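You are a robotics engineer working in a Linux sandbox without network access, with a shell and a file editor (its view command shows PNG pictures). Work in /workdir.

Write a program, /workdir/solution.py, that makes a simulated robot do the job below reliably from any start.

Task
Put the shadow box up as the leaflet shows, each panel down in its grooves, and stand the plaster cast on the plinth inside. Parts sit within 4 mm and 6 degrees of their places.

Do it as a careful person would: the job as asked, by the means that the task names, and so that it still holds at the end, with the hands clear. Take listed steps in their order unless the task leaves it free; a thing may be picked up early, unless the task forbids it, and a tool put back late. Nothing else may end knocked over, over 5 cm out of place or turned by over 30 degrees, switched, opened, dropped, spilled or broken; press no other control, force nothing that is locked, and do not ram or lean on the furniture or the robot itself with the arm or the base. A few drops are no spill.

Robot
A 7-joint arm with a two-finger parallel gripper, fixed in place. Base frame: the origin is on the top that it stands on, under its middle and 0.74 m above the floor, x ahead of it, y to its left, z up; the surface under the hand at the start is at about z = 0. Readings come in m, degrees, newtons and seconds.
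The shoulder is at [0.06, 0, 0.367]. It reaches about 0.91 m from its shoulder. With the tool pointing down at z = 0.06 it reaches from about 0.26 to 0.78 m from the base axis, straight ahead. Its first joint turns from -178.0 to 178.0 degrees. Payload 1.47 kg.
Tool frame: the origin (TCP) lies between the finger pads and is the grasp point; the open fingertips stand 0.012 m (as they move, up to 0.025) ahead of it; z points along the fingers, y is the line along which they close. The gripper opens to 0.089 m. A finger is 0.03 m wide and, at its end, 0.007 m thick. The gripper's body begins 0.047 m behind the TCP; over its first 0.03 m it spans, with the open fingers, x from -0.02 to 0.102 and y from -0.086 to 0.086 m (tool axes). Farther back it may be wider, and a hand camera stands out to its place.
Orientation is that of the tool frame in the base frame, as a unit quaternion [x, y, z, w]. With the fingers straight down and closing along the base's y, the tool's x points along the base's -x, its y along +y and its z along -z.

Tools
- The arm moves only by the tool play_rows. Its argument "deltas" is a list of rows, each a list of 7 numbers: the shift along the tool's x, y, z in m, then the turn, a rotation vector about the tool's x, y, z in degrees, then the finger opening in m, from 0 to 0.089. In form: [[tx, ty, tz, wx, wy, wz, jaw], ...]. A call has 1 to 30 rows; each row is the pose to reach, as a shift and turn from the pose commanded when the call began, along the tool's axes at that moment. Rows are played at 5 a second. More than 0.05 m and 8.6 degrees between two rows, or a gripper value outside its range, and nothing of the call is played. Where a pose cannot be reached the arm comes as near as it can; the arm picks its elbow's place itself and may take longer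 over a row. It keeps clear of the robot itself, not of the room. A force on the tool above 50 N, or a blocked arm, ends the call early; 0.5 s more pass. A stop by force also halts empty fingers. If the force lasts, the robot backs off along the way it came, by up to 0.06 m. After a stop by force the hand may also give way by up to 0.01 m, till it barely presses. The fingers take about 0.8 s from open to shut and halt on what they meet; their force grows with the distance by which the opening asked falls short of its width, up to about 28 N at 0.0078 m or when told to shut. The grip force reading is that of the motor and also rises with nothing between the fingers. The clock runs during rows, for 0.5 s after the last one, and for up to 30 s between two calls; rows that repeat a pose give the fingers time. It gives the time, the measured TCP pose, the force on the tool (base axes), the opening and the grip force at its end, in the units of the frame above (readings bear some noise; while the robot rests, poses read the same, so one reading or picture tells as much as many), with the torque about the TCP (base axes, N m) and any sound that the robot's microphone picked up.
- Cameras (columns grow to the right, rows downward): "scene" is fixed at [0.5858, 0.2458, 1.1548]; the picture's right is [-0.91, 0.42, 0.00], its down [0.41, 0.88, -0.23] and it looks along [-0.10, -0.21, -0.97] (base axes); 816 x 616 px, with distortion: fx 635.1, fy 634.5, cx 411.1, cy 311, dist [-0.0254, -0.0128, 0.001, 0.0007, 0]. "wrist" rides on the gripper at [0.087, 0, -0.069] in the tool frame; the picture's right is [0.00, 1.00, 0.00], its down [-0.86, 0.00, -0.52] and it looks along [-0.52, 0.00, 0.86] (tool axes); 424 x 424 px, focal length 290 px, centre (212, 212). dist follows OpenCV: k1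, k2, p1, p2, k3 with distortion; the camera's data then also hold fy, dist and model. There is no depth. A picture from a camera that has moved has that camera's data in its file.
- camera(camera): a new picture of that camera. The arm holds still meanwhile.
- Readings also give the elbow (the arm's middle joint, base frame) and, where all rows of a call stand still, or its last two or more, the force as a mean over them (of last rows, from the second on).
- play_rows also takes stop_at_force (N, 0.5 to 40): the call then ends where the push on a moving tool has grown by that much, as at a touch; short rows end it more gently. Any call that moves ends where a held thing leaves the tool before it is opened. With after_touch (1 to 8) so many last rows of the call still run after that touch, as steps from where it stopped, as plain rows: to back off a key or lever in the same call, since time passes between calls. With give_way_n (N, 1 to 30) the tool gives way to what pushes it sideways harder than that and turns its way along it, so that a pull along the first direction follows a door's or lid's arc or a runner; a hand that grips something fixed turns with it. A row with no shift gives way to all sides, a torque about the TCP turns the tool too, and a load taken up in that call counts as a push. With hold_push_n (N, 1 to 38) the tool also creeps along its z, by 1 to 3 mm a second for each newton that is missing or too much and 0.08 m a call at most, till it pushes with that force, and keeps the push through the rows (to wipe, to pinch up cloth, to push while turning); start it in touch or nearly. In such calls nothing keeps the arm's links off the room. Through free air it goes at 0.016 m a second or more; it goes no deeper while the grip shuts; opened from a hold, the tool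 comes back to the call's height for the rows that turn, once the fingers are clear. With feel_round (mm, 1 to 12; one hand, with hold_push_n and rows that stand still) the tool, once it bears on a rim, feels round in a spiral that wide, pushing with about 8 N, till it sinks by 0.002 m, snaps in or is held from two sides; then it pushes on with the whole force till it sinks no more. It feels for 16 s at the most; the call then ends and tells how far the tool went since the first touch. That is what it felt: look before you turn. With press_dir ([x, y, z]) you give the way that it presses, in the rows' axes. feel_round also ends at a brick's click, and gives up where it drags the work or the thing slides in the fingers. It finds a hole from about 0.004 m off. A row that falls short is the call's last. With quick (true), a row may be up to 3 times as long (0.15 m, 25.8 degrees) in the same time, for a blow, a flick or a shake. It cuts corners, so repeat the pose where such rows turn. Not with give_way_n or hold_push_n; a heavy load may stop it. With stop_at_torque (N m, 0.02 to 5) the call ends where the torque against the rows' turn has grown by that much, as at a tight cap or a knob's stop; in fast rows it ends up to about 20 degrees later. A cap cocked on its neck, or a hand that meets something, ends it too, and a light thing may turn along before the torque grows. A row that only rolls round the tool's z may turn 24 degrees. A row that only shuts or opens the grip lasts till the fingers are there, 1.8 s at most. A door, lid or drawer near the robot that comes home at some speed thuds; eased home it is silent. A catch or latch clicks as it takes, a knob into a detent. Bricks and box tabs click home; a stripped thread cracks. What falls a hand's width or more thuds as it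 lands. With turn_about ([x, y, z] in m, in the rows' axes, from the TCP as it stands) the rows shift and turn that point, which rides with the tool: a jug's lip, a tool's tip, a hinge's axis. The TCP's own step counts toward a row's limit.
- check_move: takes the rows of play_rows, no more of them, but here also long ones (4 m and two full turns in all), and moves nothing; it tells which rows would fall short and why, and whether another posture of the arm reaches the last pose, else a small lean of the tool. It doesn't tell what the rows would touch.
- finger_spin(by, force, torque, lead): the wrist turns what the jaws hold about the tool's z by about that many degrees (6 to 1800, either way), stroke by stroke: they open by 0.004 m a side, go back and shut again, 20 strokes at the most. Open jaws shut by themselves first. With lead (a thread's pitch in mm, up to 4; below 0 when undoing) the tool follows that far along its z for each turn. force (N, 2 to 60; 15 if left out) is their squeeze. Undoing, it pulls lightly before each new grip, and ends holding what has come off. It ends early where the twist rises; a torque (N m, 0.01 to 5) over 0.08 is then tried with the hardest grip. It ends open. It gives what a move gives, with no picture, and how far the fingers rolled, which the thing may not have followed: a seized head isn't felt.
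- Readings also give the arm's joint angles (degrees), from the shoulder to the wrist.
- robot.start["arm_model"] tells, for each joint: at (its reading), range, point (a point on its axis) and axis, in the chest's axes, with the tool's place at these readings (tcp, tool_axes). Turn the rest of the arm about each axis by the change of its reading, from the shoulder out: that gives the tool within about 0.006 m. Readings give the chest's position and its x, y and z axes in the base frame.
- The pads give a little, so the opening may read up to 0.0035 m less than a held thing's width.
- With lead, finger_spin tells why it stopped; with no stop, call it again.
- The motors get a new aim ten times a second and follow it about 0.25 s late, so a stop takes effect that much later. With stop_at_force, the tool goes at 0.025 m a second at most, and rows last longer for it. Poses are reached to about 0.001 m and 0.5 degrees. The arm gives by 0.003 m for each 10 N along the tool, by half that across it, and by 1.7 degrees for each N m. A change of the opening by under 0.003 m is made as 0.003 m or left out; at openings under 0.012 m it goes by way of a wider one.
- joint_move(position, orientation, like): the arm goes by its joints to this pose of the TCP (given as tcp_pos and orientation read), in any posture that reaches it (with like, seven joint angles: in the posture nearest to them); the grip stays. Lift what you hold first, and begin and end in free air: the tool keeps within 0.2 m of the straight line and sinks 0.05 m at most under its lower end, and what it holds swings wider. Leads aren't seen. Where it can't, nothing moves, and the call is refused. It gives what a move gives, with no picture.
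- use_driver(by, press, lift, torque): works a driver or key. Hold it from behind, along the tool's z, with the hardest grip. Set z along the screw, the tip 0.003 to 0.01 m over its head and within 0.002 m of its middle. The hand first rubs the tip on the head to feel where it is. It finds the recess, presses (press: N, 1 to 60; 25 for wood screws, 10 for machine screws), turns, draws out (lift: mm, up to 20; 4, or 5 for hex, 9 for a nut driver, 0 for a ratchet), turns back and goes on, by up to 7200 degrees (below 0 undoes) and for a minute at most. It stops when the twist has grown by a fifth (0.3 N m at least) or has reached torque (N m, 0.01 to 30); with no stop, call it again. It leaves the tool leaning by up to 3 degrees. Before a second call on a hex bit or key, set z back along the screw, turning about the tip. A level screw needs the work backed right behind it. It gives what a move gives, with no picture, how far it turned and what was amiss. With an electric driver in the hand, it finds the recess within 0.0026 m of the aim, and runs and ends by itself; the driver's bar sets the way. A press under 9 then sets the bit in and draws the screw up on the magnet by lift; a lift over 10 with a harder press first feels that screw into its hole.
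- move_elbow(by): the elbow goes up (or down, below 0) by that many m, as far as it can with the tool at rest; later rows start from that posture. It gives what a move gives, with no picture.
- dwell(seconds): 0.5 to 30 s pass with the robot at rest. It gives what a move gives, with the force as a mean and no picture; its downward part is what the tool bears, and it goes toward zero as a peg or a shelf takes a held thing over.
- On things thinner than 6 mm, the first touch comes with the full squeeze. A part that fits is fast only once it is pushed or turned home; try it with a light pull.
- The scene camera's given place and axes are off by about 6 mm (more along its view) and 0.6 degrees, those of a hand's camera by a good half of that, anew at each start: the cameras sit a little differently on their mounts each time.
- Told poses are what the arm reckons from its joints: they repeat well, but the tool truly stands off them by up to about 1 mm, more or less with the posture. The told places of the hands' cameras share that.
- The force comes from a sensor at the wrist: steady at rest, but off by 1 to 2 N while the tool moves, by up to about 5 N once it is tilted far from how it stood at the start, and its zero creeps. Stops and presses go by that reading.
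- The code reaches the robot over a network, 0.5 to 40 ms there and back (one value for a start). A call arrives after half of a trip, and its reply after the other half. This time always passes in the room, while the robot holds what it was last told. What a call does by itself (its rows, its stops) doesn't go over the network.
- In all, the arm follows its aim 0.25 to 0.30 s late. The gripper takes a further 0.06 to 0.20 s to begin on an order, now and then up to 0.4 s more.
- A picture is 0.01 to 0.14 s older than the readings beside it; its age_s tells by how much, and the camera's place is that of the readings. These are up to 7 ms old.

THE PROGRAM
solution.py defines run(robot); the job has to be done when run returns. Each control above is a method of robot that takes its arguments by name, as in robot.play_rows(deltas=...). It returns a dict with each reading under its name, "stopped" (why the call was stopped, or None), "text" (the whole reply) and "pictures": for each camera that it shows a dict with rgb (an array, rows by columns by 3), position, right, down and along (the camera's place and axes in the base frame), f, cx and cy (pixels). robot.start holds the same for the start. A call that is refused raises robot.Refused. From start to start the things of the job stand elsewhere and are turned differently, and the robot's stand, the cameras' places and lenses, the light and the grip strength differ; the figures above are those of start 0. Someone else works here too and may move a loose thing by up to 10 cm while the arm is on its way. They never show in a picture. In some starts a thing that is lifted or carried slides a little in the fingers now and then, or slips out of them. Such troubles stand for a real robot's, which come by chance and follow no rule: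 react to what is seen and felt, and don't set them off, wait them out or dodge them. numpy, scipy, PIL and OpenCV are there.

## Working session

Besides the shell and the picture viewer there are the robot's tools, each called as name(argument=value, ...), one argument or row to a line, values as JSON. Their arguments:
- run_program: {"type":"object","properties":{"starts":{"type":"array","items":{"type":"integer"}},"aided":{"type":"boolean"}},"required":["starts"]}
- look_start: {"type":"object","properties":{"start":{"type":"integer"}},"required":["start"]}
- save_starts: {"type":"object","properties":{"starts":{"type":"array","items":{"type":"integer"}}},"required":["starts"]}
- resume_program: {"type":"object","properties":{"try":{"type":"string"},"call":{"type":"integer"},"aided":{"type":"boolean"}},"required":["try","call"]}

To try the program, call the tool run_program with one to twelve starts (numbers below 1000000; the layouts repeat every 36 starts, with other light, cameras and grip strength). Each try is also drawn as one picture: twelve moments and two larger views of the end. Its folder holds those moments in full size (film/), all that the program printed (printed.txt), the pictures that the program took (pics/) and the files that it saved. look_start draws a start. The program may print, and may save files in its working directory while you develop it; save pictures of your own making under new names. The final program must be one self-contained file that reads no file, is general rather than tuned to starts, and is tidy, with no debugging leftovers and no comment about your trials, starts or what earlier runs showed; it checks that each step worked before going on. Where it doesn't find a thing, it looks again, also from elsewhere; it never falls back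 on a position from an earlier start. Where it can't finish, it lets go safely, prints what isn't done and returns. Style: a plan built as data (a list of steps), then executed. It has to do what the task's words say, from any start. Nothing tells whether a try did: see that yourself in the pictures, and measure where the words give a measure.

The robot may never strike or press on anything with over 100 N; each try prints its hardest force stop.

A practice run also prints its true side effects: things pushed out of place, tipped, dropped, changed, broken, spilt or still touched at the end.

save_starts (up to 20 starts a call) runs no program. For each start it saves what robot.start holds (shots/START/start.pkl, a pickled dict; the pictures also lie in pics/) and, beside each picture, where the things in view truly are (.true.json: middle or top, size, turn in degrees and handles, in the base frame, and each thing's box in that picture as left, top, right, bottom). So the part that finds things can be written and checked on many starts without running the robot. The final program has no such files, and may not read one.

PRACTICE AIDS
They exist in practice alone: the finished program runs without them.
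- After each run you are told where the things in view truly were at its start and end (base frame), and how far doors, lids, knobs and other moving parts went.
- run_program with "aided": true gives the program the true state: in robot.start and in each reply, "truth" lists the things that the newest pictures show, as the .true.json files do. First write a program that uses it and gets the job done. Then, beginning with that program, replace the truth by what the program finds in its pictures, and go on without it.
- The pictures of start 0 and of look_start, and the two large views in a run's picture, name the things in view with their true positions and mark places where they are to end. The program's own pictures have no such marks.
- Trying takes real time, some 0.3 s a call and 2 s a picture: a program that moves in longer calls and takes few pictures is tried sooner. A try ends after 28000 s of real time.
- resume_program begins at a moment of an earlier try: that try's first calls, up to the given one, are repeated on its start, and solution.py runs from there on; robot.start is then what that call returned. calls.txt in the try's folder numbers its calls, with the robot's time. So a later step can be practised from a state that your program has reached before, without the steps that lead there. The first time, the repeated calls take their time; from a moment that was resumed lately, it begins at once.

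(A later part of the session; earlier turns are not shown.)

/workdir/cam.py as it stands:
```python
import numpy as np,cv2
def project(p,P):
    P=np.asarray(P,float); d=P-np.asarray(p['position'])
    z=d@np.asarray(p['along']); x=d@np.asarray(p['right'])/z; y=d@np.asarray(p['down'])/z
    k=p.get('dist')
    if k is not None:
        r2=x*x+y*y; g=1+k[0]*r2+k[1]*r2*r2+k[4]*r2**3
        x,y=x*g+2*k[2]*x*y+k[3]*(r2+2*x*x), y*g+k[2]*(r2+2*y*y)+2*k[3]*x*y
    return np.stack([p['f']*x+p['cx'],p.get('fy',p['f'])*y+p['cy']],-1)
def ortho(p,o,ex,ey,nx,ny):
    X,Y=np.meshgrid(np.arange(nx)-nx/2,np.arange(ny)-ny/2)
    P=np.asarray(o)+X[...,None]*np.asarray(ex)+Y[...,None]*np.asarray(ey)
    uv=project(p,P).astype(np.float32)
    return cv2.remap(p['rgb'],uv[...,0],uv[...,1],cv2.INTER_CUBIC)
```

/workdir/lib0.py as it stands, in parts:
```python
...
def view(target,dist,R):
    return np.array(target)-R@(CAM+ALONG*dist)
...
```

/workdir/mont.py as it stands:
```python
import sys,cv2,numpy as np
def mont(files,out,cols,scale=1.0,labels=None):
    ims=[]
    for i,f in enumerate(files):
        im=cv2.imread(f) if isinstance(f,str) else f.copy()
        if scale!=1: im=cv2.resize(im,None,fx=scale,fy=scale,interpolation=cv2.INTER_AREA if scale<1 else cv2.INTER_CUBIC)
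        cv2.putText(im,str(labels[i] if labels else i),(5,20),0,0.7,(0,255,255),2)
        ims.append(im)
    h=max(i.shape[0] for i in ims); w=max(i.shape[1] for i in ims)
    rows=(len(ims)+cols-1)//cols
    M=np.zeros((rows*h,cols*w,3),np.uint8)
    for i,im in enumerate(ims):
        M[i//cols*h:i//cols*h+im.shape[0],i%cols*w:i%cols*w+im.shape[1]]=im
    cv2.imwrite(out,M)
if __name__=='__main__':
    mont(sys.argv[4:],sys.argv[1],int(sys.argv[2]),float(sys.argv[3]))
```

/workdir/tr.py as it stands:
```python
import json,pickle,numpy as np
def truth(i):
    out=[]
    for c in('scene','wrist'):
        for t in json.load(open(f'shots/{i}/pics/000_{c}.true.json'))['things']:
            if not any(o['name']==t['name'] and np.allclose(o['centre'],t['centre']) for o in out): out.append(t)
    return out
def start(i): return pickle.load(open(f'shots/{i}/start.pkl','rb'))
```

```bash
cd /workdir; cut -c1-260 runs/006_start0/printed.txt | sed -n '1,8p;22,26p'; python3 -c "
import cv2,pickle,numpy as np,os
from mont import mont
from cam import *
from scipy.spatial.transform import Rotation as Rot
ims=[];lab=[]
for n in 'ab':
  for o in (89,50,25,4):
    p=pickle.load(open(f'runs/006_start0/{n}{o}.pkl','rb'))['pictures']['scene']; r=pickle.load(open(f'runs/006_start0/{n}{o}_r.pkl','rb'))
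    R=Rot.from_quat(r['orientation']).as_matrix(); t=np.array(r['tcp_pos'])
    e=R[:,1] if n=='a' else R[:,0]
    im=ortho(p,t-R[:,2]*0.1,e*0.0005,R[:,2]*0.0005,480,600)[...,::-1]
    im=(255*(im/255.)**0.7).astype(np.uint8).copy()
    for k in range(-12,13,2): cv2.line(im,(240+k*20,0),(240+k*20,600),(0,0,255) if k==0 else (0,200,200),1)
    for k in range(-24,5,2): cv2.line(im,(0,500+k*20),(480,500+k*20),(0,0,255) if k==0 else (0,200,200),1)
    ims.append(im);lab.append(f'{n}{o}')
mont(ims,'tmp/m1.png',4,1,lab)
"
```

```text
time_s: 3.7; tcp_pos: [0.4494, -0.0, 0.4003]; orientation: [1.0, 0.0, 0.002, 0.002]; force: [0.3, -0.2, 0.1]; wrist_torque: [0.03, 0.05, 0.01]; opening: 0.0889; gripper_force: 0.2; joint angles: [-0.8, -17.5, 0.8, 122.7, 0.1, 74.6, -0.1]; elbow: [0.0221, 0.000
time_s: 5.9; tcp_pos: [0.6198, 0.2401, 0.7797]; orientation: [0.672, 0.225, 0.669, -0.224]; force: [-0.7, 0.1, 0.3]; wrist_torque: [0.01, 0.04, -0.01]; opening: 0.0889; gripper_force: 0.2; joint angles: [26.3, -7.4, -1.0, 94.3, 74.3, 12.0, -74.1]; elbow: [0.07
0.0889 ['stopped', 'text', 'time_s', 'tcp_pos', 'orientation', 'force', 'mean force', 'wrist_torque', 'opening', 'gripper_force', 'joint angles', 'elbow', "joints allow a turn about the tool's z of", 'chest position', 'chest axes', 'truth', 'pictures'] []
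0.05 ['stopped', 'text', 'time_s', 'tcp_pos', 'orientation', 'force', 'mean force', 'wrist_torque', 'opening', 'gripper_force', 'joint angles', 'elbow', "joints allow a turn about the tool's z of", 'chest position', 'chest axes', 'truth', 'pictures'] []
0.0248 ['stopped', 'text', 'time_s', 'tcp_pos', 'orientation', 'force', 'mean force', 'wrist_torque', 'opening', 'gripper_force', 'joint angles', 'elbow', "joints allow a turn about the tool's z of", 'chest position', 'chest axes', 'truth', 'pictures'] []
0.004 ['stopped', 'text', 'time_s', 'tcp_pos', 'orientation', 'force', 'mean force', 'wrist_torque', 'opening', 'gripper_force', 'joint angles', 'elbow', "joints allow a turn about the tool's z of", 'chest position', 'chest axes', 'truth', 'pictures'] []
time_s: 17.2; tcp_pos: [0.6195, 0.2406, 0.7798]; orientation: [0.315, 0.633, 0.633, 0.317]; force: [-0.9, -0.1, 0.2]; wrist_torque: [0.03, 0.03, 0.01]; opening: 0.004; gripper_force: 0.0; joint angles: [90.2, -16.3, -54.2, 99.7, 38.3, -0.2, -141.6]; elbow: [0.
0.0889 ['stopped', 'text', 'time_s', 'tcp_pos', 'orientation', 'force', 'mean force', 'wrist_torque', 'opening', 'gripper_force', 'joint angles', 'elbow', "joints allow a turn about the tool's z of", 'chest position', 'chest axes', 'truth', 'pictures'] []
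0.0886 ['stopped', 'text', 'time_s', 'tcp_pos', 'orientation', 'force', 'mean force', 'wrist_torque', 'opening', 'gripper_force', 'joint angles', 'elbow', "joints allow a turn about the tool's z of", 'chest position', 'chest axes', 'truth', 'pictures'] []
time_s: 48.2; tcp_pos: [0.4121, 0.0659, 0.2002]; orientation: [0.258, 0.966, 0.002, 0.0]; force: [0.3, -0.2, 0.0]; wrist_torque: [0.03, 0.05, 0.0]; opening: 0.0886; gripper_force: 0.0; joint angles: [29.8, -9.5, -19.6, 150.0, -4.8, 38.9, -136.0]; elbow: [0.069
time_s: 49.2
tcp_pos: [0.4121, 0.0659, 0.2002]
orientation: [0.258, 0.966, 0.002, 0.0]
```

View /workdir/tmp/m1.png

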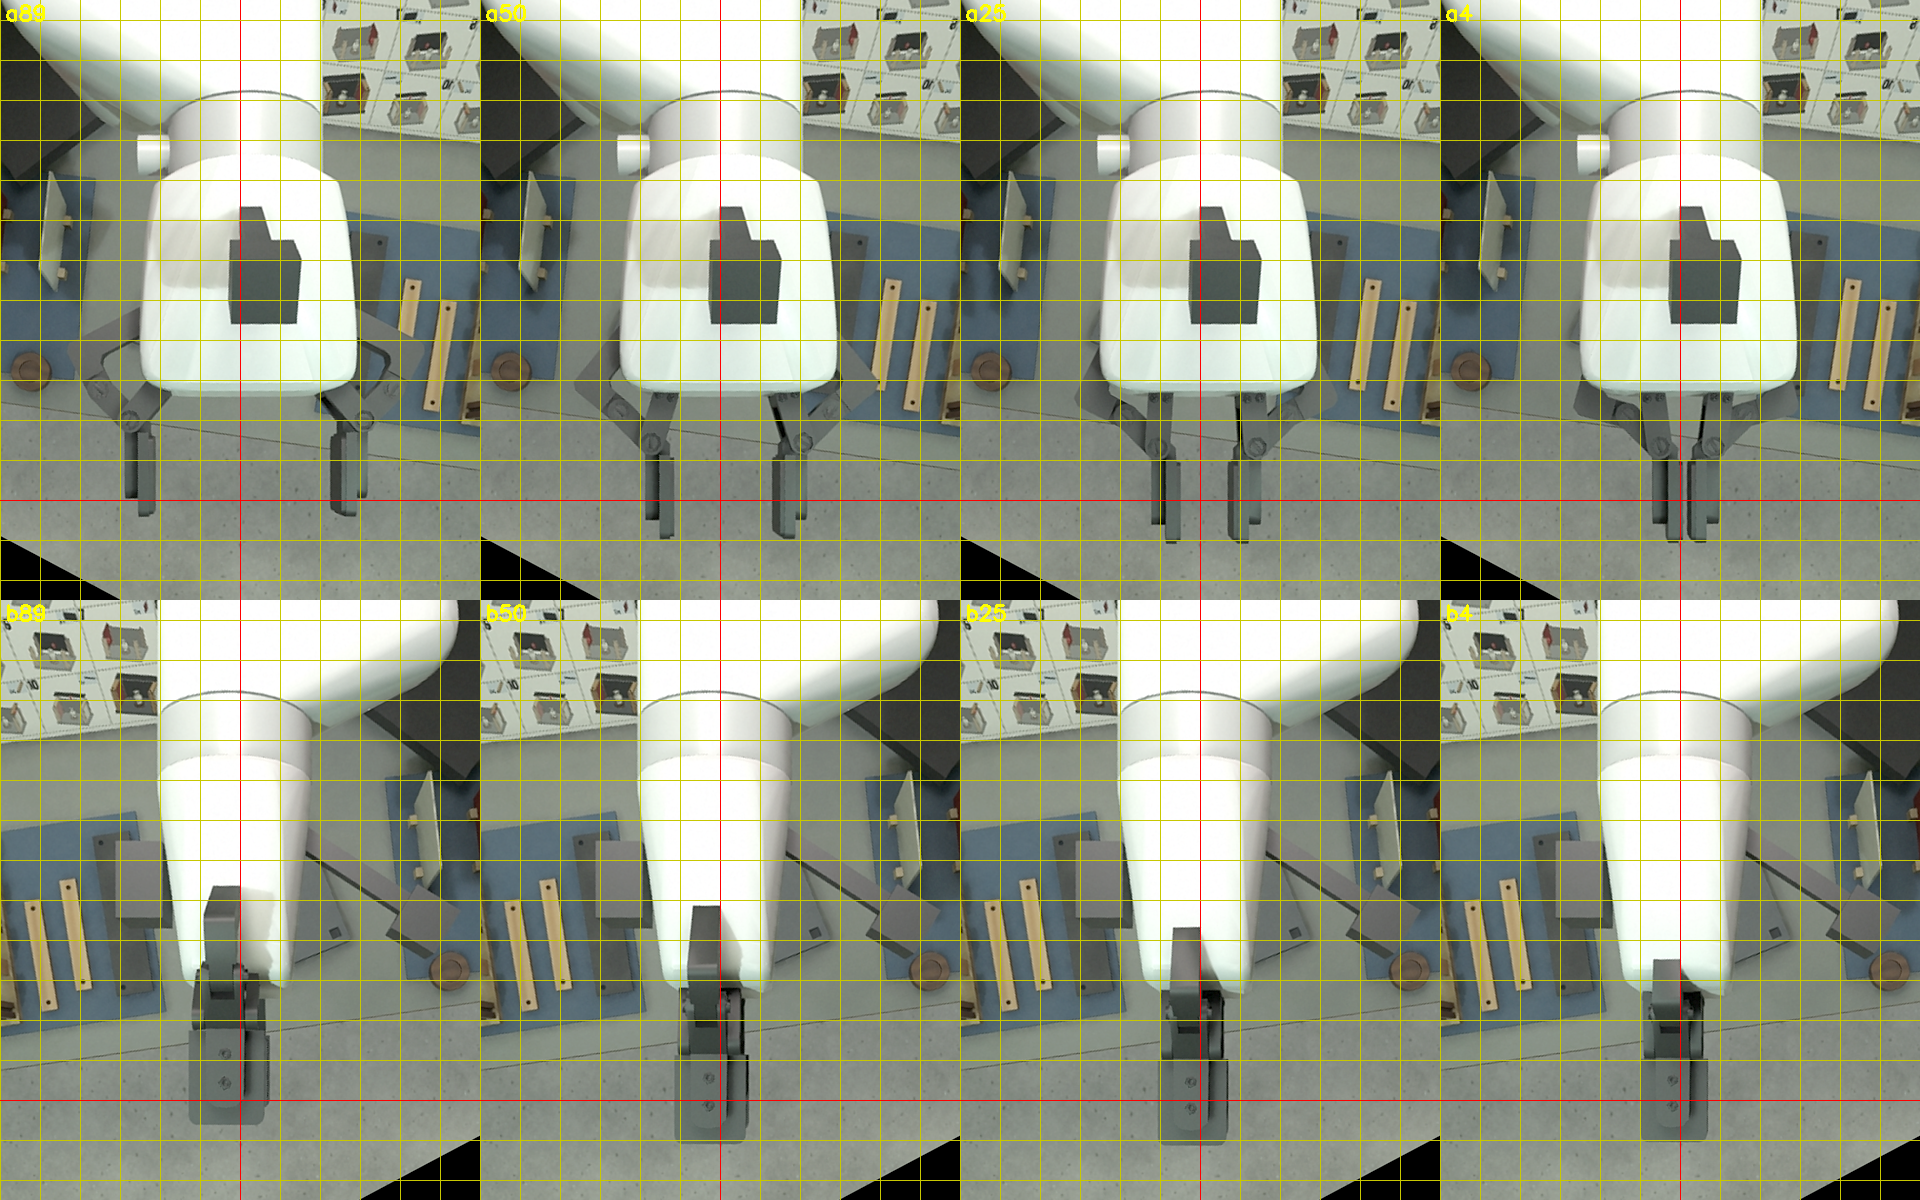

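```bash
cd /workdir && python3 -c "
import pickle,numpy as np
from scipy.spatial.transform import Rotation as Rot
np.set_printoptions(precision=5,suppress=True)
Ms=[];ts=[]
for k in range(9):
    r=pickle.load(open(f'runs/006_start0/k{k}_r.pkl','rb')); s=pickle.load(open(f'runs/006_start0/k{k}.pkl','rb')); p=s['pictures']['wrist']
    R=Rot.from_quat(r['orientation']).as_matrix(); C=np.c_[p['right'],p['down'],p['along']]
    Ms.append(R.T@C); ts.append(R.T@(p['position']-np.array(r['tcp_pos'])))
    print(ts[-1],Ms[-1][:,2],r['tcp_pos'],r['orientation'],r['joint angles'],r['mean force'] if 'mean force' in r else r['force'])
print(np.mean(Ms,0),np.mean(ts,0)); print(r['text'])
print(pickle.load(open(f'runs/006_start0/o24_r.pkl','rb'))['text'])
from tr import *
for i in range(0,36,4):
    r=start(i);p=r['pictures']['wrist'];R=Rot.from_quat(r['orientation']).as_matrix(); C=np.c_[p['right'],p['down'],p['along']]
    print(R.T@(p['position']-np.array(r['tcp_pos'])),(R.T@C)[:,2])
"
python3 -c "
from mont import mont
l=list(range(0,36,2))
mont([f'shots/{i}/pics/000_wrist.png' for i in l],'tmp/m1.png',6,0.75,l)
"
```

```text
[ 0.08746 -0.00062 -0.06931] [-0.51675 -0.00065  0.85607] [0.4121, 0.0659, 0.2002] [0.258, 0.966, 0.002, 0.0] [29.7, -9.5, -19.6, 150.0, -4.8, 38.9, -135.9] [0.2, -0.13, 0.06]
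[ 0.0864  -0.00068 -0.0694 ] [-0.5165  -0.00015  0.8563 ] [0.4119, 0.0661, 0.1999] [0.707, 0.708, 0.001, 0.001] [17.8, -9.1, -7.3, 150.2, -1.9, 38.7, -78.0] [0.37, 0.06, -0.04]
[ 0.08603  0.00033 -0.06933] [-0.51727 -0.00185  0.85578] [0.4121, 0.0663, 0.1997] [0.996, 0.089, 0.0, 0.002] [10.3, -8.8, 0.4, 150.0, -0.2, 38.8, 0.7] [0.41, 0.03, 0.07]
[ 0.08658  0.00088 -0.06931] [-0.51827  0.00072  0.85518] [0.412, 0.066, 0.1994] [0.866, -0.5, 0.0, 0.001] [3.9, -8.8, 6.9, 149.9, 1.5, 38.9, 69.5] [0.39, 0.17, 0.1]
[ 0.08745  0.00032 -0.06936] [-0.51649  0.00188  0.85624] [0.412, 0.066, 0.2002] [-0.424, 0.906, 0.0, 0.001] [-9.4, -9.5, 20.3, 150.0, 5.3, 39.0, 136.4] [0.21, 0.31, -0.03]
[ 0.08591  0.00015 -0.06984] [-0.51715 -0.00229  0.8559 ] [0.412, 0.0664, 0.1997] [0.96, 0.082, 0.266, -0.023] [21.2, -15.0, 1.0, 172.8, 36.5, -10.2, -25.2] [-0.1, -0.19, -0.13]
[ 0.08581  0.00014 -0.06957] [-0.51865 -0.00084  0.85501] [0.4123, 0.0663, 0.1202] [0.96, 0.083, 0.266, -0.021] [11.5, 13.1, 0.5, 171.7, 2.4, -35.7, -0.3] [-0.24, -0.29, -0.12]
[ 0.08653 -0.00095 -0.06957] [-0.51599 -0.00053  0.85662] [0.4119, 0.0661, 0.1498] [0.629, 0.746, 0.14, -0.166] [-25.7, 4.1, 25.5, 147.2, 37.4, 40.0, -131.2] [0.18, 0.16, 0.46]
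[ 0.0866   0.00064 -0.06931] [-0.51856  0.00269  0.85507] [0.4118, 0.0657, 0.1498] [0.748, -0.627, 0.167, 0.139] [43.8, 4.3, -22.3, 146.8, -36.7, 40.6, 132.0] [0.79, -0.22, -0.57]
[[-0.00062 -0.8558  -0.51729]
 [ 1.      -0.00064 -0.00011]
 [-0.00023 -0.5173   0.8558 ]] [ 0.08653  0.00002 -0.06945]
time_s: 80.5
tcp_pos: [0.4118, 0.0657, 0.1498]
orientation: [0.748, -0.627, 0.167, 0.139]
force: [0.9, -0.2, -0.6]
mean force: [0.79, -0.22, -0.57]
wrist_torque: [0.0, 0.11, -0.08]
opening: 0.0886
gripper_force: 0.1
joint angles: [43.8, 4.3, -22.3, 146.8, -36.7, 40.6, 132.0]
elbow: [0.1249, 0.0341, 0.656]
chest position: [-0.0001, 0.0001, 0.3669]
chest axes: [[1.0, 0.0, 0.0], [0.0, 1.0, 0.0], [0.0, 0.0, 1.0]]
time_s: 40.4
tcp_pos: [0.4118, 0.0662, 0.1995]
orientation: [0.996, 0.085, 0.0, 0.001]
force: [0.2, -0.1, 0.2]
mean force: [0.39, -0.16, 0.19]
wrist_torque: [0.03, 0.03, 0.01]
opening: 0.0238
gripper_force: 0.0
joint angles: [7.1, -8.9, 3.7, 150.1, 0.8, 38.8, 0.3]
elbow: [0.066, 0.0041, 0.6652]
joints allow a turn about the tool's z of: [180.0, -180.0]
chest position: [-0.0001, 0.0001, 0.3669]
chest axes: [[1.0, 0.0, 0.0], [0.0, 1.0, 0.0], [0.0, 0.0, 1.0]]
[ 0.0873  -0.00043 -0.0693 ] [-0.5163  -0.00023  0.8564 ]
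[ 0.0877   0.00016 -0.0691 ] [-0.5158  -0.00009  0.8567 ]
[ 0.08724  0.00045 -0.06953] [-0.51802 -0.00003  0.85537]
[ 0.08696 -0.0006  -0.06927] [-0.51689  0.0013   0.85604]
[ 0.0859   0.00073 -0.0692 ] [-0.5174  -0.00097  0.8557 ]
[ 0.0871  0.0008 -0.0693] [-0.5169  0.0003  0.8561]
[ 0.08606  0.00074 -0.06937] [-0.51529 -0.00141  0.85693]
[ 0.08586 -0.00067 -0.06947] [-0.51599 -0.00147  0.85653]
[ 0.0871   0.00073 -0.0693 ] [-0.519    0.00044  0.8548 ]
```

View /workdir/tmp/m1.png

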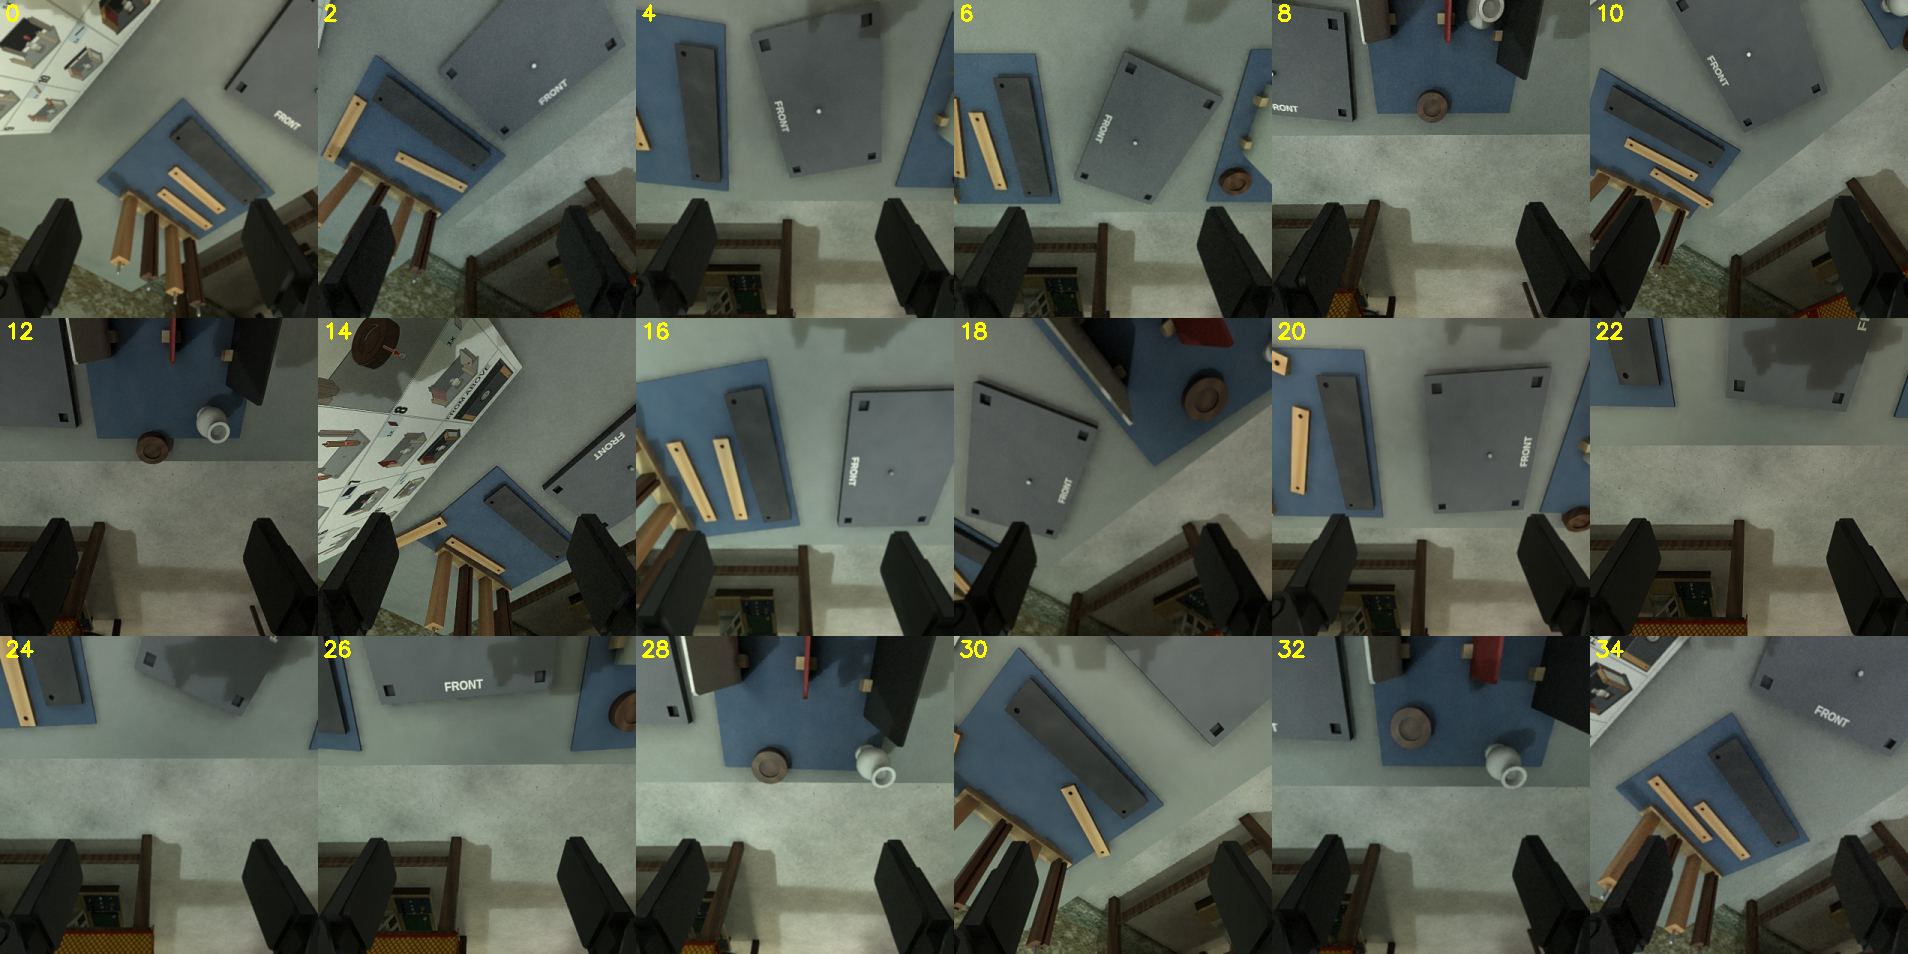

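```bash
mkdir -p /workdir/src && cd /workdir && cat > src/10_geometry.py <<'E'
import itertools

import cv2
import numpy as np
from scipy.ndimage import gaussian_filter1d
from scipy.spatial import cKDTree
from scipy.spatial.transform import Rotation

MM = 0.001
DEG = np.pi / 180
UP = np.array([0.0, 0.0, 1.0])


# ---------------------------------------------------------------- poses (4 x 4 matrices)

def pose(place=(0, 0, 0), axes=np.eye(3)):
    result = np.eye(4)
    result[:3, :3] = axes
    result[:3, 3] = place
    return result


def shift(x=0.0, y=0.0, z=0.0):
    return pose((x, y, z))


def turn(axis, degrees):
    return pose(axes=Rotation.from_euler(axis, degrees, degrees=True).as_matrix())


def twist(step):
    """The pose for a shift and a rotation vector."""
    return pose(step[:3], Rotation.from_rotvec(step[3:6]).as_matrix())


def untwist(frame):
    return np.r_[frame[:3, 3], Rotation.from_matrix(frame[:3, :3]).as_rotvec()]


def inv(frame):
    return pose(-frame[:3, :3].T @ frame[:3, 3], frame[:3, :3].T)


def apply(frame, points):
    return np.asarray(points) @ frame[:3, :3].T + frame[:3, 3]


def unit(vectors):
    return vectors / (np.linalg.norm(vectors, axis=-1, keepdims=True) + 1e-12)


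def heading(vector):
    return np.degrees(np.arctan2(vector[1], vector[0]))


def wrap(degrees):
    return (degrees + 180) % 360 - 180


def tilt(frame):
    return np.degrees(np.arccos(np.clip(frame[2, 2], -1, 1)))


def upright(place, yaw=0.0):
    return pose(place) @ turn("z", yaw)


def hand_pose(place, yaw, lean=0.0):
    """Fingers down, the camera's side towards yaw; a lean raises that side."""
    return upright(place, yaw) @ turn("x", 180) @ turn("y", lean)


def spread(shifts, turns):
    """How far a pose may be off: three shifts in mm and three turns in degrees."""
    return np.r_[np.multiply(shifts, MM), np.multiply(turns, DEG)]


E
cat > src/20_shapes.py <<'E'
# ---------------------------------------------------------------- shapes (given in mm, kept in m)

class Shape:
    """A solid of boxes and at most one turned body, with the edges that a camera can see on it."""

    def __init__(self):
        self.boxes = []
        self.profile = None
        self.points = np.zeros((0, 3))
        self.tangents = np.zeros((0, 3))
        self.edge_ids = np.zeros(0, int)

    def _add_edge(self, points, tangents):
        self.edge_ids = np.r_[self.edge_ids, np.full(len(points), len(self.points))]
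        self.points = np.r_[self.points, points * MM]
        self.tangents = np.r_[self.tangents, np.broadcast_to(unit(tangents), points.shape)]

    def line(self, a, b):
        a, b = np.array(a, float), np.array(b, float)
        length = np.linalg.norm(b - a)
        count = max(2, int(length / np.clip(length / 12, 0.8, 2.5)))
        margin = min(1.2 / length, 0.35)
        self._add_edge(a + np.linspace(margin, 1 - margin, count)[:, None] * (b - a), b - a)
        return self

    def loop(self, corners, z):
        for a, b in zip(corners, corners[1:] + corners[:1]):
            self.line((*a, z), (*b, z))
        return self

    def ring(self, x, y, z, radius):
        angle = np.linspace(0, 2 * np.pi, max(20, int(radius * 3)), endpoint=False)
        cos, sin = np.cos(angle), np.sin(angle)
        self._add_edge(np.c_[x + radius * cos, y + radius * sin, z + 0 * cos], np.c_[-sin, cos, 0 * cos])
        return self

    def box(self, xs, ys, zs):
        self.boxes.append(np.sort([xs, ys, zs]).T * MM)
        return self

    def prism(self, corners, low, high):
        xs, ys = np.array(corners).T
        for corner in corners:
            self.line((*corner, low), (*corner, high))
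        return self.loop(corners, low).loop(corners, high).box((min(xs), max(xs)), (min(ys), max(ys)), (low, high))

    def turned(self, profile):
        """A body of revolution from (height, radius) pairs, bottom first."""
        self.profile = np.array(profile, float) * MM
        return self

    def radius(self, z):
        return np.interp(z, *self.profile.T, left=-1, right=-1)

    def edges(self, eye):
        """Points, directions and numbers of all edges, with the outline that is seen from eye."""
        if self.profile is None:
            return self.points, self.tangents, self.edge_ids
        z = np.arange(self.profile[0, 0] + MM, self.profile[-1, 0] - MM / 2, MM)
        radius = self.radius(z)
        slope = (self.radius(z + MM / 3) - self.radius(z - MM / 3)) / (MM * 2 / 3)
        cos = (radius + slope * (eye[2] - z)) / (np.hypot(eye[0], eye[1]) + 1e-9)
        z, radius, slope, cos = (np.tile(v[abs(cos) < 0.98], 2) for v in (z, radius, slope, cos))
        side = np.repeat([1, -1], len(z) // 2)
        angle = np.arctan2(eye[1], eye[0]) + side * np.arccos(cos)
        points = np.c_[radius * np.cos(angle), radius * np.sin(angle), z]
        tangents = unit(np.cross(np.c_[np.cos(angle), np.sin(angle), -slope], eye - points))
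        return np.r_[self.points, points], np.r_[self.tangents, tangents], np.r_[self.edge_ids, side - 2]

    def hides(self, eye, points, grow=-0.1 * MM):
        """Which of the points lie behind this solid, seen from eye."""
        rays = points - eye
        rays[abs(rays) < 1e-9] = 1e-9
        hidden = np.zeros(len(points), bool)
        for low, high in self.boxes:
            a, b = (low - grow - eye) / rays, (high + grow - eye) / rays
            enter, leave = np.minimum(a, b).max(1), np.maximum(a, b).min(1)
            hidden |= (enter < leave) & (enter < 1) & (leave > 0)
        if self.profile is not None:
            way = unit(-rays)
            nearest = ((self.profile[:, 0].mean() * UP - points) * way).sum(1)
            reach = np.maximum(nearest[:, None] + np.arange(-50, 50, 1.5) * MM, 0)
            path = points[:, None] + reach[..., None] * way[:, None]
            inside = np.hypot(path[..., 0], path[..., 1]) < self.radius(path[..., 2]) + 3 * min(grow, 0) + max(grow, 0)
            inside &= (path[..., 2] > self.profile[0, 0] - grow) & (path[..., 2] < self.profile[-1, 0] + grow)
            hidden |= inside.any(1)
        return hidden

    def distance(self, points):
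        """How far each point lies outside this solid (below 0: inside)."""
        result = np.full(len(points), np.inf)
        for low, high in self.boxes:
            gap = np.maximum(low - points, points - high)
            result = np.minimum(result, np.linalg.norm(np.maximum(gap, 0), axis=1) + np.minimum(gap.max(1), 0))
        return result

    def skin(self, step=5 * MM):
        """Points all over the surface."""
        parts = []
        for low, high in self.boxes:
            ticks = [np.linspace(a, b, int((b - a) / step) + 2) for a, b in zip(low, high)]
            grid = np.stack(np.meshgrid(*ticks), -1).reshape(-1, 3)
            parts.append(grid[((grid == low) | (grid == high)).any(1)])
        if self.profile is not None:
            z, angle = np.meshgrid(np.linspace(*self.profile[[0, -1], 0], 16), np.arange(0, 360, 15) * DEG)
            parts.append(np.stack([self.radius(z) * np.cos(angle), self.radius(z) * np.sin(angle), z], -1).reshape(-1, 3))
        return np.concatenate(parts)


def rectangle(length, width, x=0.0, y=0.0):
    return [(x + i * length / 2, y + j * width / 2) for i, j in ((1, 1), (-1, 1), (-1, -1), (1, -1))]


def fingertip(opening):
    """How far the fingertips stand ahead of the TCP."""
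    return np.interp(opening, [0.0, 0.025, 0.05, 0.07, 0.089], [0.025, 0.0248, 0.0228, 0.019, 0.012])


def hand_shape(opening):
    """Fingers, linkage, body, camera and wrist, in the tool's frame."""
    half, tip = opening / MM / 2, fingertip(opening) / MM
    link = np.interp(half, [2, 12.5, 25, 44.5], [56, 65, 75, 87])
    hand = Shape()
    for side in (1, -1):
        hand.box((-16, 16), (side * half, side * (half + 7)), (tip - 42, tip))
        hand.box((-10, 10), (side * half, side * (half + 13)), (tip - 44, tip - 9))
        hand.box((-16, 16), (side * (half + 3), side * (half + 20)), (tip - 75, tip - 42))
        hand.box((-16, 16), (side * (half + 3), side * (half + link + 20) / 2), (tip - 75, tip - 51))
        hand.box((-16, 16), (side * 20, side * link), (-100, tip - 59))
    hand.box((-26, 26), (-55, 55), (-85, -47)).box((-33, 33), (-55, 55), (-125, -85))
    hand.box((-45, 45), (-58, 58), (-260, -125)).box((-59, -30), (-22, 22), (-128, -82))
    return hand.box((76, 115), (-18, 18), (-108, -64)).box((30, 80), (-8, 8), (-132, -92))


E
cat > src/30_views.py <<'E'
# ---------------------------------------------------------------- pictures and edge fitting

MOUNT = pose((0.0866, 0, -0.0694), [[0, -0.85599, -0.51699], [1, 0, 0], [0, -0.51699, 0.85599]])


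class View:
    """A picture of the wrist camera. mount_error is shared by all views and found by calibration."""

    def __init__(self, picture, opening, mount_error):
        axes = Rotation.from_matrix(np.c_[picture["right"], picture["down"], picture["along"]]).as_matrix()
        self.told = pose(picture["position"], axes)
        self.tool = self.told @ inv(MOUNT)
        self.mount_error = mount_error
        self.opening = opening
        self.focal = picture["f"]
        self.centre = np.array([picture["cx"], picture["cy"]]) - 0.5
        self.image = cv2.GaussianBlur(np.asarray(picture["rgb"], np.float32), (0, 0), 0.6)
        self.size = np.array(self.image.shape[1::-1])
        self.hand = hand_shape(opening)

    @property
    def camera(self):
        return self.told @ self.mount_error

    def project(self, points):
        local = apply(inv(self.camera), points)
        return self.focal * local[..., :2] / np.maximum(local[..., 2:], 1e-4) + self.centre

    def in_frame(self, pixels, margin=3):
        return ((pixels > margin) & (pixels < self.size - 1 - margin)).all(-1)

    def hidden(self, points, solids, grow):
        eye = self.camera[:3, 3]
        hidden = np.zeros(len(points), bool)
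        for shape, frame in solids:
            back = inv(frame)
            hidden |= shape.hides(apply(back, eye), apply(back, points), grow)
        return hidden


def sample(image, pixels, outside=0):
    pixels = pixels.astype(np.float32)
    return cv2.remap(image, pixels[..., 0], pixels[..., 1], cv2.INTER_LINEAR, borderValue=(outside,) * 4)


class Edges:
    """The edges of a shape that one view should show, and the picture's own edges across each of them."""

    STEP = 0.5

    def __init__(self, view, shape, frame, others, reach):
        self.view = view
        eye = apply(inv(frame), view.camera[:3, 3])
        local, tangents, ids = shape.edges(eye)
        points = apply(frame, local)
        pixels = view.project(points)
        along = view.project(points + 0.1 * MM * tangents @ frame[:3, :3].T) - pixels
        keep = view.in_frame(pixels) & ~shape.hides(eye, local)
        keep &= np.linalg.norm(along, axis=1) > 0.01
        keep[keep] = self._lone(pixels[keep], unit(along[keep]), ids[keep])
        keep[keep] = ~view.hidden(points[keep], others, 1.0 * MM)
        keep[keep] = ~view.hidden(points[keep], [(finger_shape(view.opening), view.tool)], 0.0)
        self.local, self.pixels, self.ids = local[keep], pixels[keep], ids[keep]
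        along = unit(along[keep])
        self.normals = along[:, ::-1] * [1, -1]
        self.offsets = np.arange(-reach, reach + self.STEP / 2, self.STEP)
        if not keep.any():
            self.weights, self.strength, self.peaks = np.zeros(0), *np.zeros((2, 0, len(self.offsets)))
            return
        crowd = cKDTree(self.pixels).query_ball_point(self.pixels, 2.0, return_length=True)
        self.weights = 1.0 / crowd
        across = self.pixels[:, None] + self.offsets[:, None] * self.normals[:, None]
        across = np.clip(across, 0, view.size - 1)
        colours = np.mean([sample(view.image, np.clip(across + k * along[:, None], 0, view.size - 1))
                           for k in (-1, 0, 1)], 0)
        slope = np.linalg.norm(gaussian_filter1d(colours, 1.2, axis=1, order=1, mode="nearest"), axis=2) / self.STEP
        left, right = np.roll(slope, 1, 1), np.roll(slope, -1, 1)
        is_peak = (slope > left) & (slope >= right)
        is_peak[:, [0, -1]] = False
        self.strength = np.where(is_peak, slope ** 2 / (slope ** 2 + 3.0 ** 2), 0) * (slope > 1.2)
        self.peaks = self.offsets + self.STEP * (left - right) / (2 * np.minimum(left - 2 * slope + right, -1e-6))

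    @staticmethod
    def _lone(pixels, along, ids):
        """Edges that run close beside another blur into it and can't be measured."""
        lone = np.ones(len(pixels), bool)
        if len(pixels):
            i, j = cKDTree(pixels).query_pairs(4.5, output_type="ndarray").T
            gap = abs(((pixels[i] - pixels[j]) * along[i][:, ::-1] * [1, -1]).sum(1))
            close = (ids[i] != ids[j]) & (abs((along[i] * along[j]).sum(1)) > 0.9) & (gap > 0.7) & (gap < 2.8)
            lone[i[close]] = lone[j[close]] = False
        return lone

    def linearise(self, frame, axes):
        """Where the edges now lie across their lines, and how that changes with the pose and the mount."""
        camera = self.view.camera
        points = apply(frame, self.local)
        seen = apply(inv(camera), points)
        offset = ((self.view.project(points) - self.pixels) * self.normals).sum(1)
        slope = np.c_[self.normals, -(self.normals * seen[:, :2]).sum(1) / seen[:, 2]] * self.view.focal / seen[:, 2:]
        in_axes = slope @ camera[:3, :3].T @ axes[:3, :3]
        return offset, np.c_[in_axes, np.cross(apply(inv(axes), points), in_axes), -slope, -np.cross(seen, slope)]

    def match(self, offset, width):
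        """The picture's edge nearest to each of the shape's, and how much it counts."""
        merit = self.strength * np.exp(-0.5 * np.minimum((self.peaks - offset[:, None]) / width, 9) ** 2)
        rows, best = np.arange(len(merit)), merit.argmax(1)
        return np.where(merit[rows, best] > 0, self.peaks[rows, best], offset), merit[rows, best]

    def merit_table(self, width):
        kernel = np.exp(-0.5 * ((self.offsets[:, None] - self.offsets) / width) ** 2).astype(np.float32)
        table = (self.strength.astype(np.float32)[:, :, None] * kernel).max(1)
        table[:, [0, -1]] = 0
        return table * self.weights[:, None]


def finger_shape(opening):
    """What the fingers hide from the wrist camera, with a margin on all but the pads' faces."""
    half, tip = opening / MM / 2, fingertip(opening) / MM
    fingers = Shape()
    for side in (1, -1):
        fingers.box((-18, 18), (side * (half - 1), side * (half + 10)), (tip - 45, tip + 2))
        fingers.box((-18, 18), (side * half, side * (half + 16)), (tip - 60, tip - 7))
        fingers.box((-18, 18), (side * half, side * (half + 30)), (tip - 70, tip - 40))
    return fingers


class Fit:
    """The outcome of fitting a shape: its pose, the share of its edges that were met, and how many."""

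    def __init__(self, frame, share, support, error):
        self.pose, self.share, self.support, self.error = frame, share, support, error


def search(views, shape, frame, leeway, others, axes):
    """The pose within leeway at which most of the shape's edges meet edges of the pictures."""
    rough = [Edges(view, shape, frame, others, 1.0) for view in views]
    if sum(len(edges.local) for edges in rough) < 8:
        return frame
    slopes = np.concatenate([edges.linearise(frame, axes)[1][:, :6] for edges in rough])
    reach = float(np.clip(np.round(2.5 * np.percentile(np.linalg.norm(slopes * leeway, axis=1), 80)), 4, 40))
    found = [Edges(view, shape, frame, others, reach) for view in views]
    stride = slice(None, None, max(1, len(slopes) // 350))
    slopes = slopes[stride].astype(np.float32)
    random = np.random.default_rng(0)
    steps = random.normal(size=(5000, 6)) * leeway
    steps[0] = 0
    for width in np.geomspace(max(reach / 8, 1.0), 0.8, 5):
        table = np.concatenate([edges.merit_table(width) for edges in found])[stride]
        columns = np.rint((steps.astype(np.float32) @ slopes.T + reach) / Edges.STEP).astype(np.int32)
        merit = table[np.arange(len(table)), np.clip(columns, 0, table.shape[1] - 1)].sum(1)
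        merit -= 0.005 * merit.max() * ((steps / leeway) ** 2).sum(1)
        best = steps[np.argsort(-merit)[:40]]
        jitter = np.linalg.inv(slopes.T @ slopes / len(slopes) * (2.5 / width) ** 2 + np.diag(9 / leeway ** 2))
        steps = np.r_[best, np.repeat(best, 40, 0) + random.normal(size=(1600, 6)) @ np.linalg.cholesky(jitter).T]
    return axes @ twist(best[0]) @ inv(axes) @ frame


def fit(views, shape, frame, leeway, others=(), axes=None, mount_leeway=None, widths=(1.5, 0.9, 0.6), wide=True):
    """Fits a shape's pose to the edges in the views; leeway is given along axes (else the shape's own)."""
    guess, axes = frame, frame if axes is None else axes
    if wide:
        frame = search(views, shape, frame, leeway, others, axes)
    priors = leeway if mount_leeway is None else np.r_[leeway, mount_leeway]
    share = support = 0.0
    information = np.diag(priors ** -2.0)
    for width in widths:
        found = [Edges(view, shape, frame, others, max(4.0, round(3 * width))) for view in views]
        weights = np.concatenate([edges.weights for edges in found])
        if len(weights) < 8:
            break
        for _ in range(4):
            offsets, slopes = zip(*(edges.linearise(frame, axes) for edges in found))
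            peaks, merits = zip(*(edges.match(offset, width) for edges, offset in zip(found, offsets)))
            misses, merit = np.concatenate(peaks) - np.concatenate(offsets), np.concatenate(merits)
            slopes = np.concatenate(slopes)[:, :len(priors)]
            weighted = slopes * (weights * merit / 0.7 ** 2)[:, None]
            so_far = np.r_[untwist(inv(axes) @ frame @ inv(guess) @ axes), untwist(views[0].mount_error)][:len(priors)]
            information = weighted.T @ slopes + np.diag(priors ** -2.0)
            step = np.linalg.solve(information, weighted.T @ misses - so_far / priors ** 2)
            frame = axes @ twist(step) @ inv(axes) @ frame
            if mount_leeway is not None:
                views[0].mount_error[:] = views[0].mount_error @ twist(step[6:])
        support = (weights * merit).sum()
        share = support / weights.sum()
    return Fit(frame, share, support, np.sqrt(np.diag(np.linalg.inv(information))))


E
cat > dev.py <<'E'
import glob,pickle,sys,os
exec(''.join(open(f).read() for f in sorted(glob.glob('/workdir/src/*.py'))))
from mont import mont
np.set_printoptions(precision=2,suppress=True,linewidth=160)
def load(f,me,o=0.089):
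    return View(pickle.load(open(f,'rb'))['pictures']['wrist'],o,me)
def show(T): 
    return '(%.2f %.2f %.2f | yaw %.2f tilt %.2f)'%(*(T[:3,3]*1000),heading(T[:3,0]),tilt(T))
def overlay(view,items,scale=2,others=(),crop=None,gamma=0.7):
    im=(255*(np.clip(view.image,0,255)[...,::-1]/255.)**gamma).astype(np.uint8)
    im=cv2.resize(im,None,fx=scale,fy=scale,interpolation=cv2.INTER_CUBIC)
    for sh,T in items:
        e=Edges(view,sh,T,[o for o in others if o[1] is not T],4.0)
        if not len(e.local): continue
        pk,m=e.match(np.zeros(len(e.local)),0.6)
        for p,mm in zip(e.pixels,m):
            cv2.circle(im,tuple(np.rint(((p+0.5)*scale-0.5)*8).astype(int)),6,(0,255,0) if mm>0.4 else (0,0,255),-1,cv2.LINE_AA,3)
    if crop is not None:
        x0,y0,x1,y1=[int(c*scale) for c in crop]; im=im[y0:y1,x0:x1]
    return im
def edge_report(views,shape,T,others=(),width=1.5):
    """mean miss per edge, in mm, along the outward directions of the shape frame"""
    out={}
    for v in views:
        e=Edges(v,shape,T,others,5.0)
        if not len(e.local): continue
        off,J=e.linearise(T,T); pk,m=e.match(off,width)
        for i in range(len(m)):
            if m[i]>0.3: out.setdefault(e.ids[i],[]).append((J[i,:3],pk[i]-off[i],e.local[i]))
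    return out
E
cat > t1.py <<'E'
from dev import *
import time
def floor(sock=16,h=15,pin=3.5):
    s=Shape().prism(rectangle(256,180),-h,0).ring(0,0,12,pin)
    for x in(-110,110):
        for y in(-72,72): s.loop(rectangle(sock,sock,x,y),0)
    return s
me=np.eye(4)
V=[load(f'runs/006_start0/k{k}.pkl',me) for k in range(9)]+[load(f'runs/005_start0/f{k}.pkl',me) for k in range(3)]
F=upright((0.412,0.066,0.015),59)
t=time.time()
r=fit(V,floor(),F,spread((3,3,.3),(.03,.03,1)),mount_leeway=spread((3,3,3),(.4,.4,.4)),widths=(6,4,2.5,1.5,.9,.6),wide=False)
print(time.time()-t,show(r.pose),r.share,r.support,untwist(me)/spread((1,1,1),(1,1,1)),r.error/np.r_[spread((1,1,1),(1,1,1)),spread((1,1,1),(1,1,1))])
for v in V:
    q=fit([v],floor(),r.pose,spread((1,1,1),(.01,.01,1))); print(show(q.pose),round(q.share,2))
for k,l in sorted(edge_report(V,floor(),r.pose).items()):
    J=np.array([a[0] for a in l]);y=np.array([a[1] for a in l]);P=np.array([a[2] for a in l])
    print(k,len(l),P.mean(0)*1000,np.linalg.lstsq(np.r_[J,np.eye(3)*1000],np.r_[y,0,0,0],rcond=None)[0]*1000)
mont([overlay(V[i],[(floor(),r.pose)]) for i in (0,6,10,11)],'tmp/m1.png',2)
np.save('tmp/me0.npy',me)
E
python3 t1.py
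```

```text
0.49856042861938477 (410.82 66.86 16.92 | yaw 59.31 tilt 0.08) 0.6361255690303648 2442.0267453349516 [-1.04 -0.61 -1.16 -0.34 -0.27 -0.1 ] [0.03 0.02 0.06 0.02 0.02 0.02 0.11 0.08 0.05 0.01 0.02 0.02]
(410.81 66.61 16.59 | yaw 59.33 tilt 0.08) 0.76
(411.03 66.77 16.65 | yaw 59.34 tilt 0.08) 0.69
(411.05 66.81 17.20 | yaw 59.33 tilt 0.08) 0.65
(410.92 66.76 17.05 | yaw 59.31 tilt 0.08) 0.65
(411.06 67.30 16.28 | yaw 59.44 tilt 0.08) 0.63
(410.95 66.88 17.26 | yaw 59.29 tilt 0.08) 0.67
(410.91 67.01 16.98 | yaw 59.34 tilt 0.08) 0.68
(410.68 66.82 16.75 | yaw 59.29 tilt 0.08) 0.57
(410.70 67.02 17.14 | yaw 59.32 tilt 0.08) 0.69
(410.66 66.72 16.82 | yaw 59.48 tilt 0.08) 0.53
(411.08 67.30 17.10 | yaw 59.32 tilt 0.08) 0.78
(410.84 67.39 14.23 | yaw 59.35 tilt 0.08) 0.71
0 8 [128.    90.    -5.21] [-0.01  0.4  -0.  ]
12 8 [-128.     90.     -5.21] [ 0.    0.19 -0.  ]
36 13 [128.   -90.    -7.02] [-0.    0.04  0.  ]
222 116 [ 29.52 -90.   -15.  ] [ 0.   -0.1  -0.09]
396 794 [ 2.43 90.    0.  ] [ 0.   -0.15  0.44]
498 509 [-128.      0.84    0.  ] [-0.14  0.   -0.22]
570 1029 [  3.39 -90.     0.  ] [0.   0.05 0.04]
672 668 [128.    -0.17   0.  ] [ 0.   -0.    0.11]
744 31 [ 0.12 -2.34 12.  ] [0.2  0.17 0.57]
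764 87 [-109.81  -64.      0.  ] [ 0.   -0.55  0.3 ]
776 87 [-118.    -72.19    0.  ] [ 0.83 -0.    0.  ]
788 96 [-110.  -80.    0.] [ 0.    0.88 -0.52]
800 85 [-102.    -71.92    0.  ] [-0.54  0.    0.86]
812 81 [-109.79   80.      0.  ] [ 0.   -0.81  0.16]
824 72 [-118.   72.    0.] [ 0.66 -0.   -0.4 ]
836 84 [-110.   64.    0.] [0.   0.89 0.53]
848 84 [-102.   72.    0.] [-0.62  0.    0.65]
860 108 [110. -64.   0.] [-0.   -0.58  0.07]
872 107 [102.   -72.06   0.  ] [0.75 0.   0.08]
884 108 [110. -80.   0.] [ 0.    0.83 -0.59]
896 108 [118. -72.   0.] [-0.48  0.   -0.86]
908 101 [109.79  80.     0.  ] [-0.   -0.55 -0.45]
920 108 [102.  72.   0.] [0.44 0.   0.61]
932 104 [109.81  64.     0.  ] [-0.    0.96 -0.08]
944 96 [118.  72.   0.] [-0.89  0.   -0.08]
```

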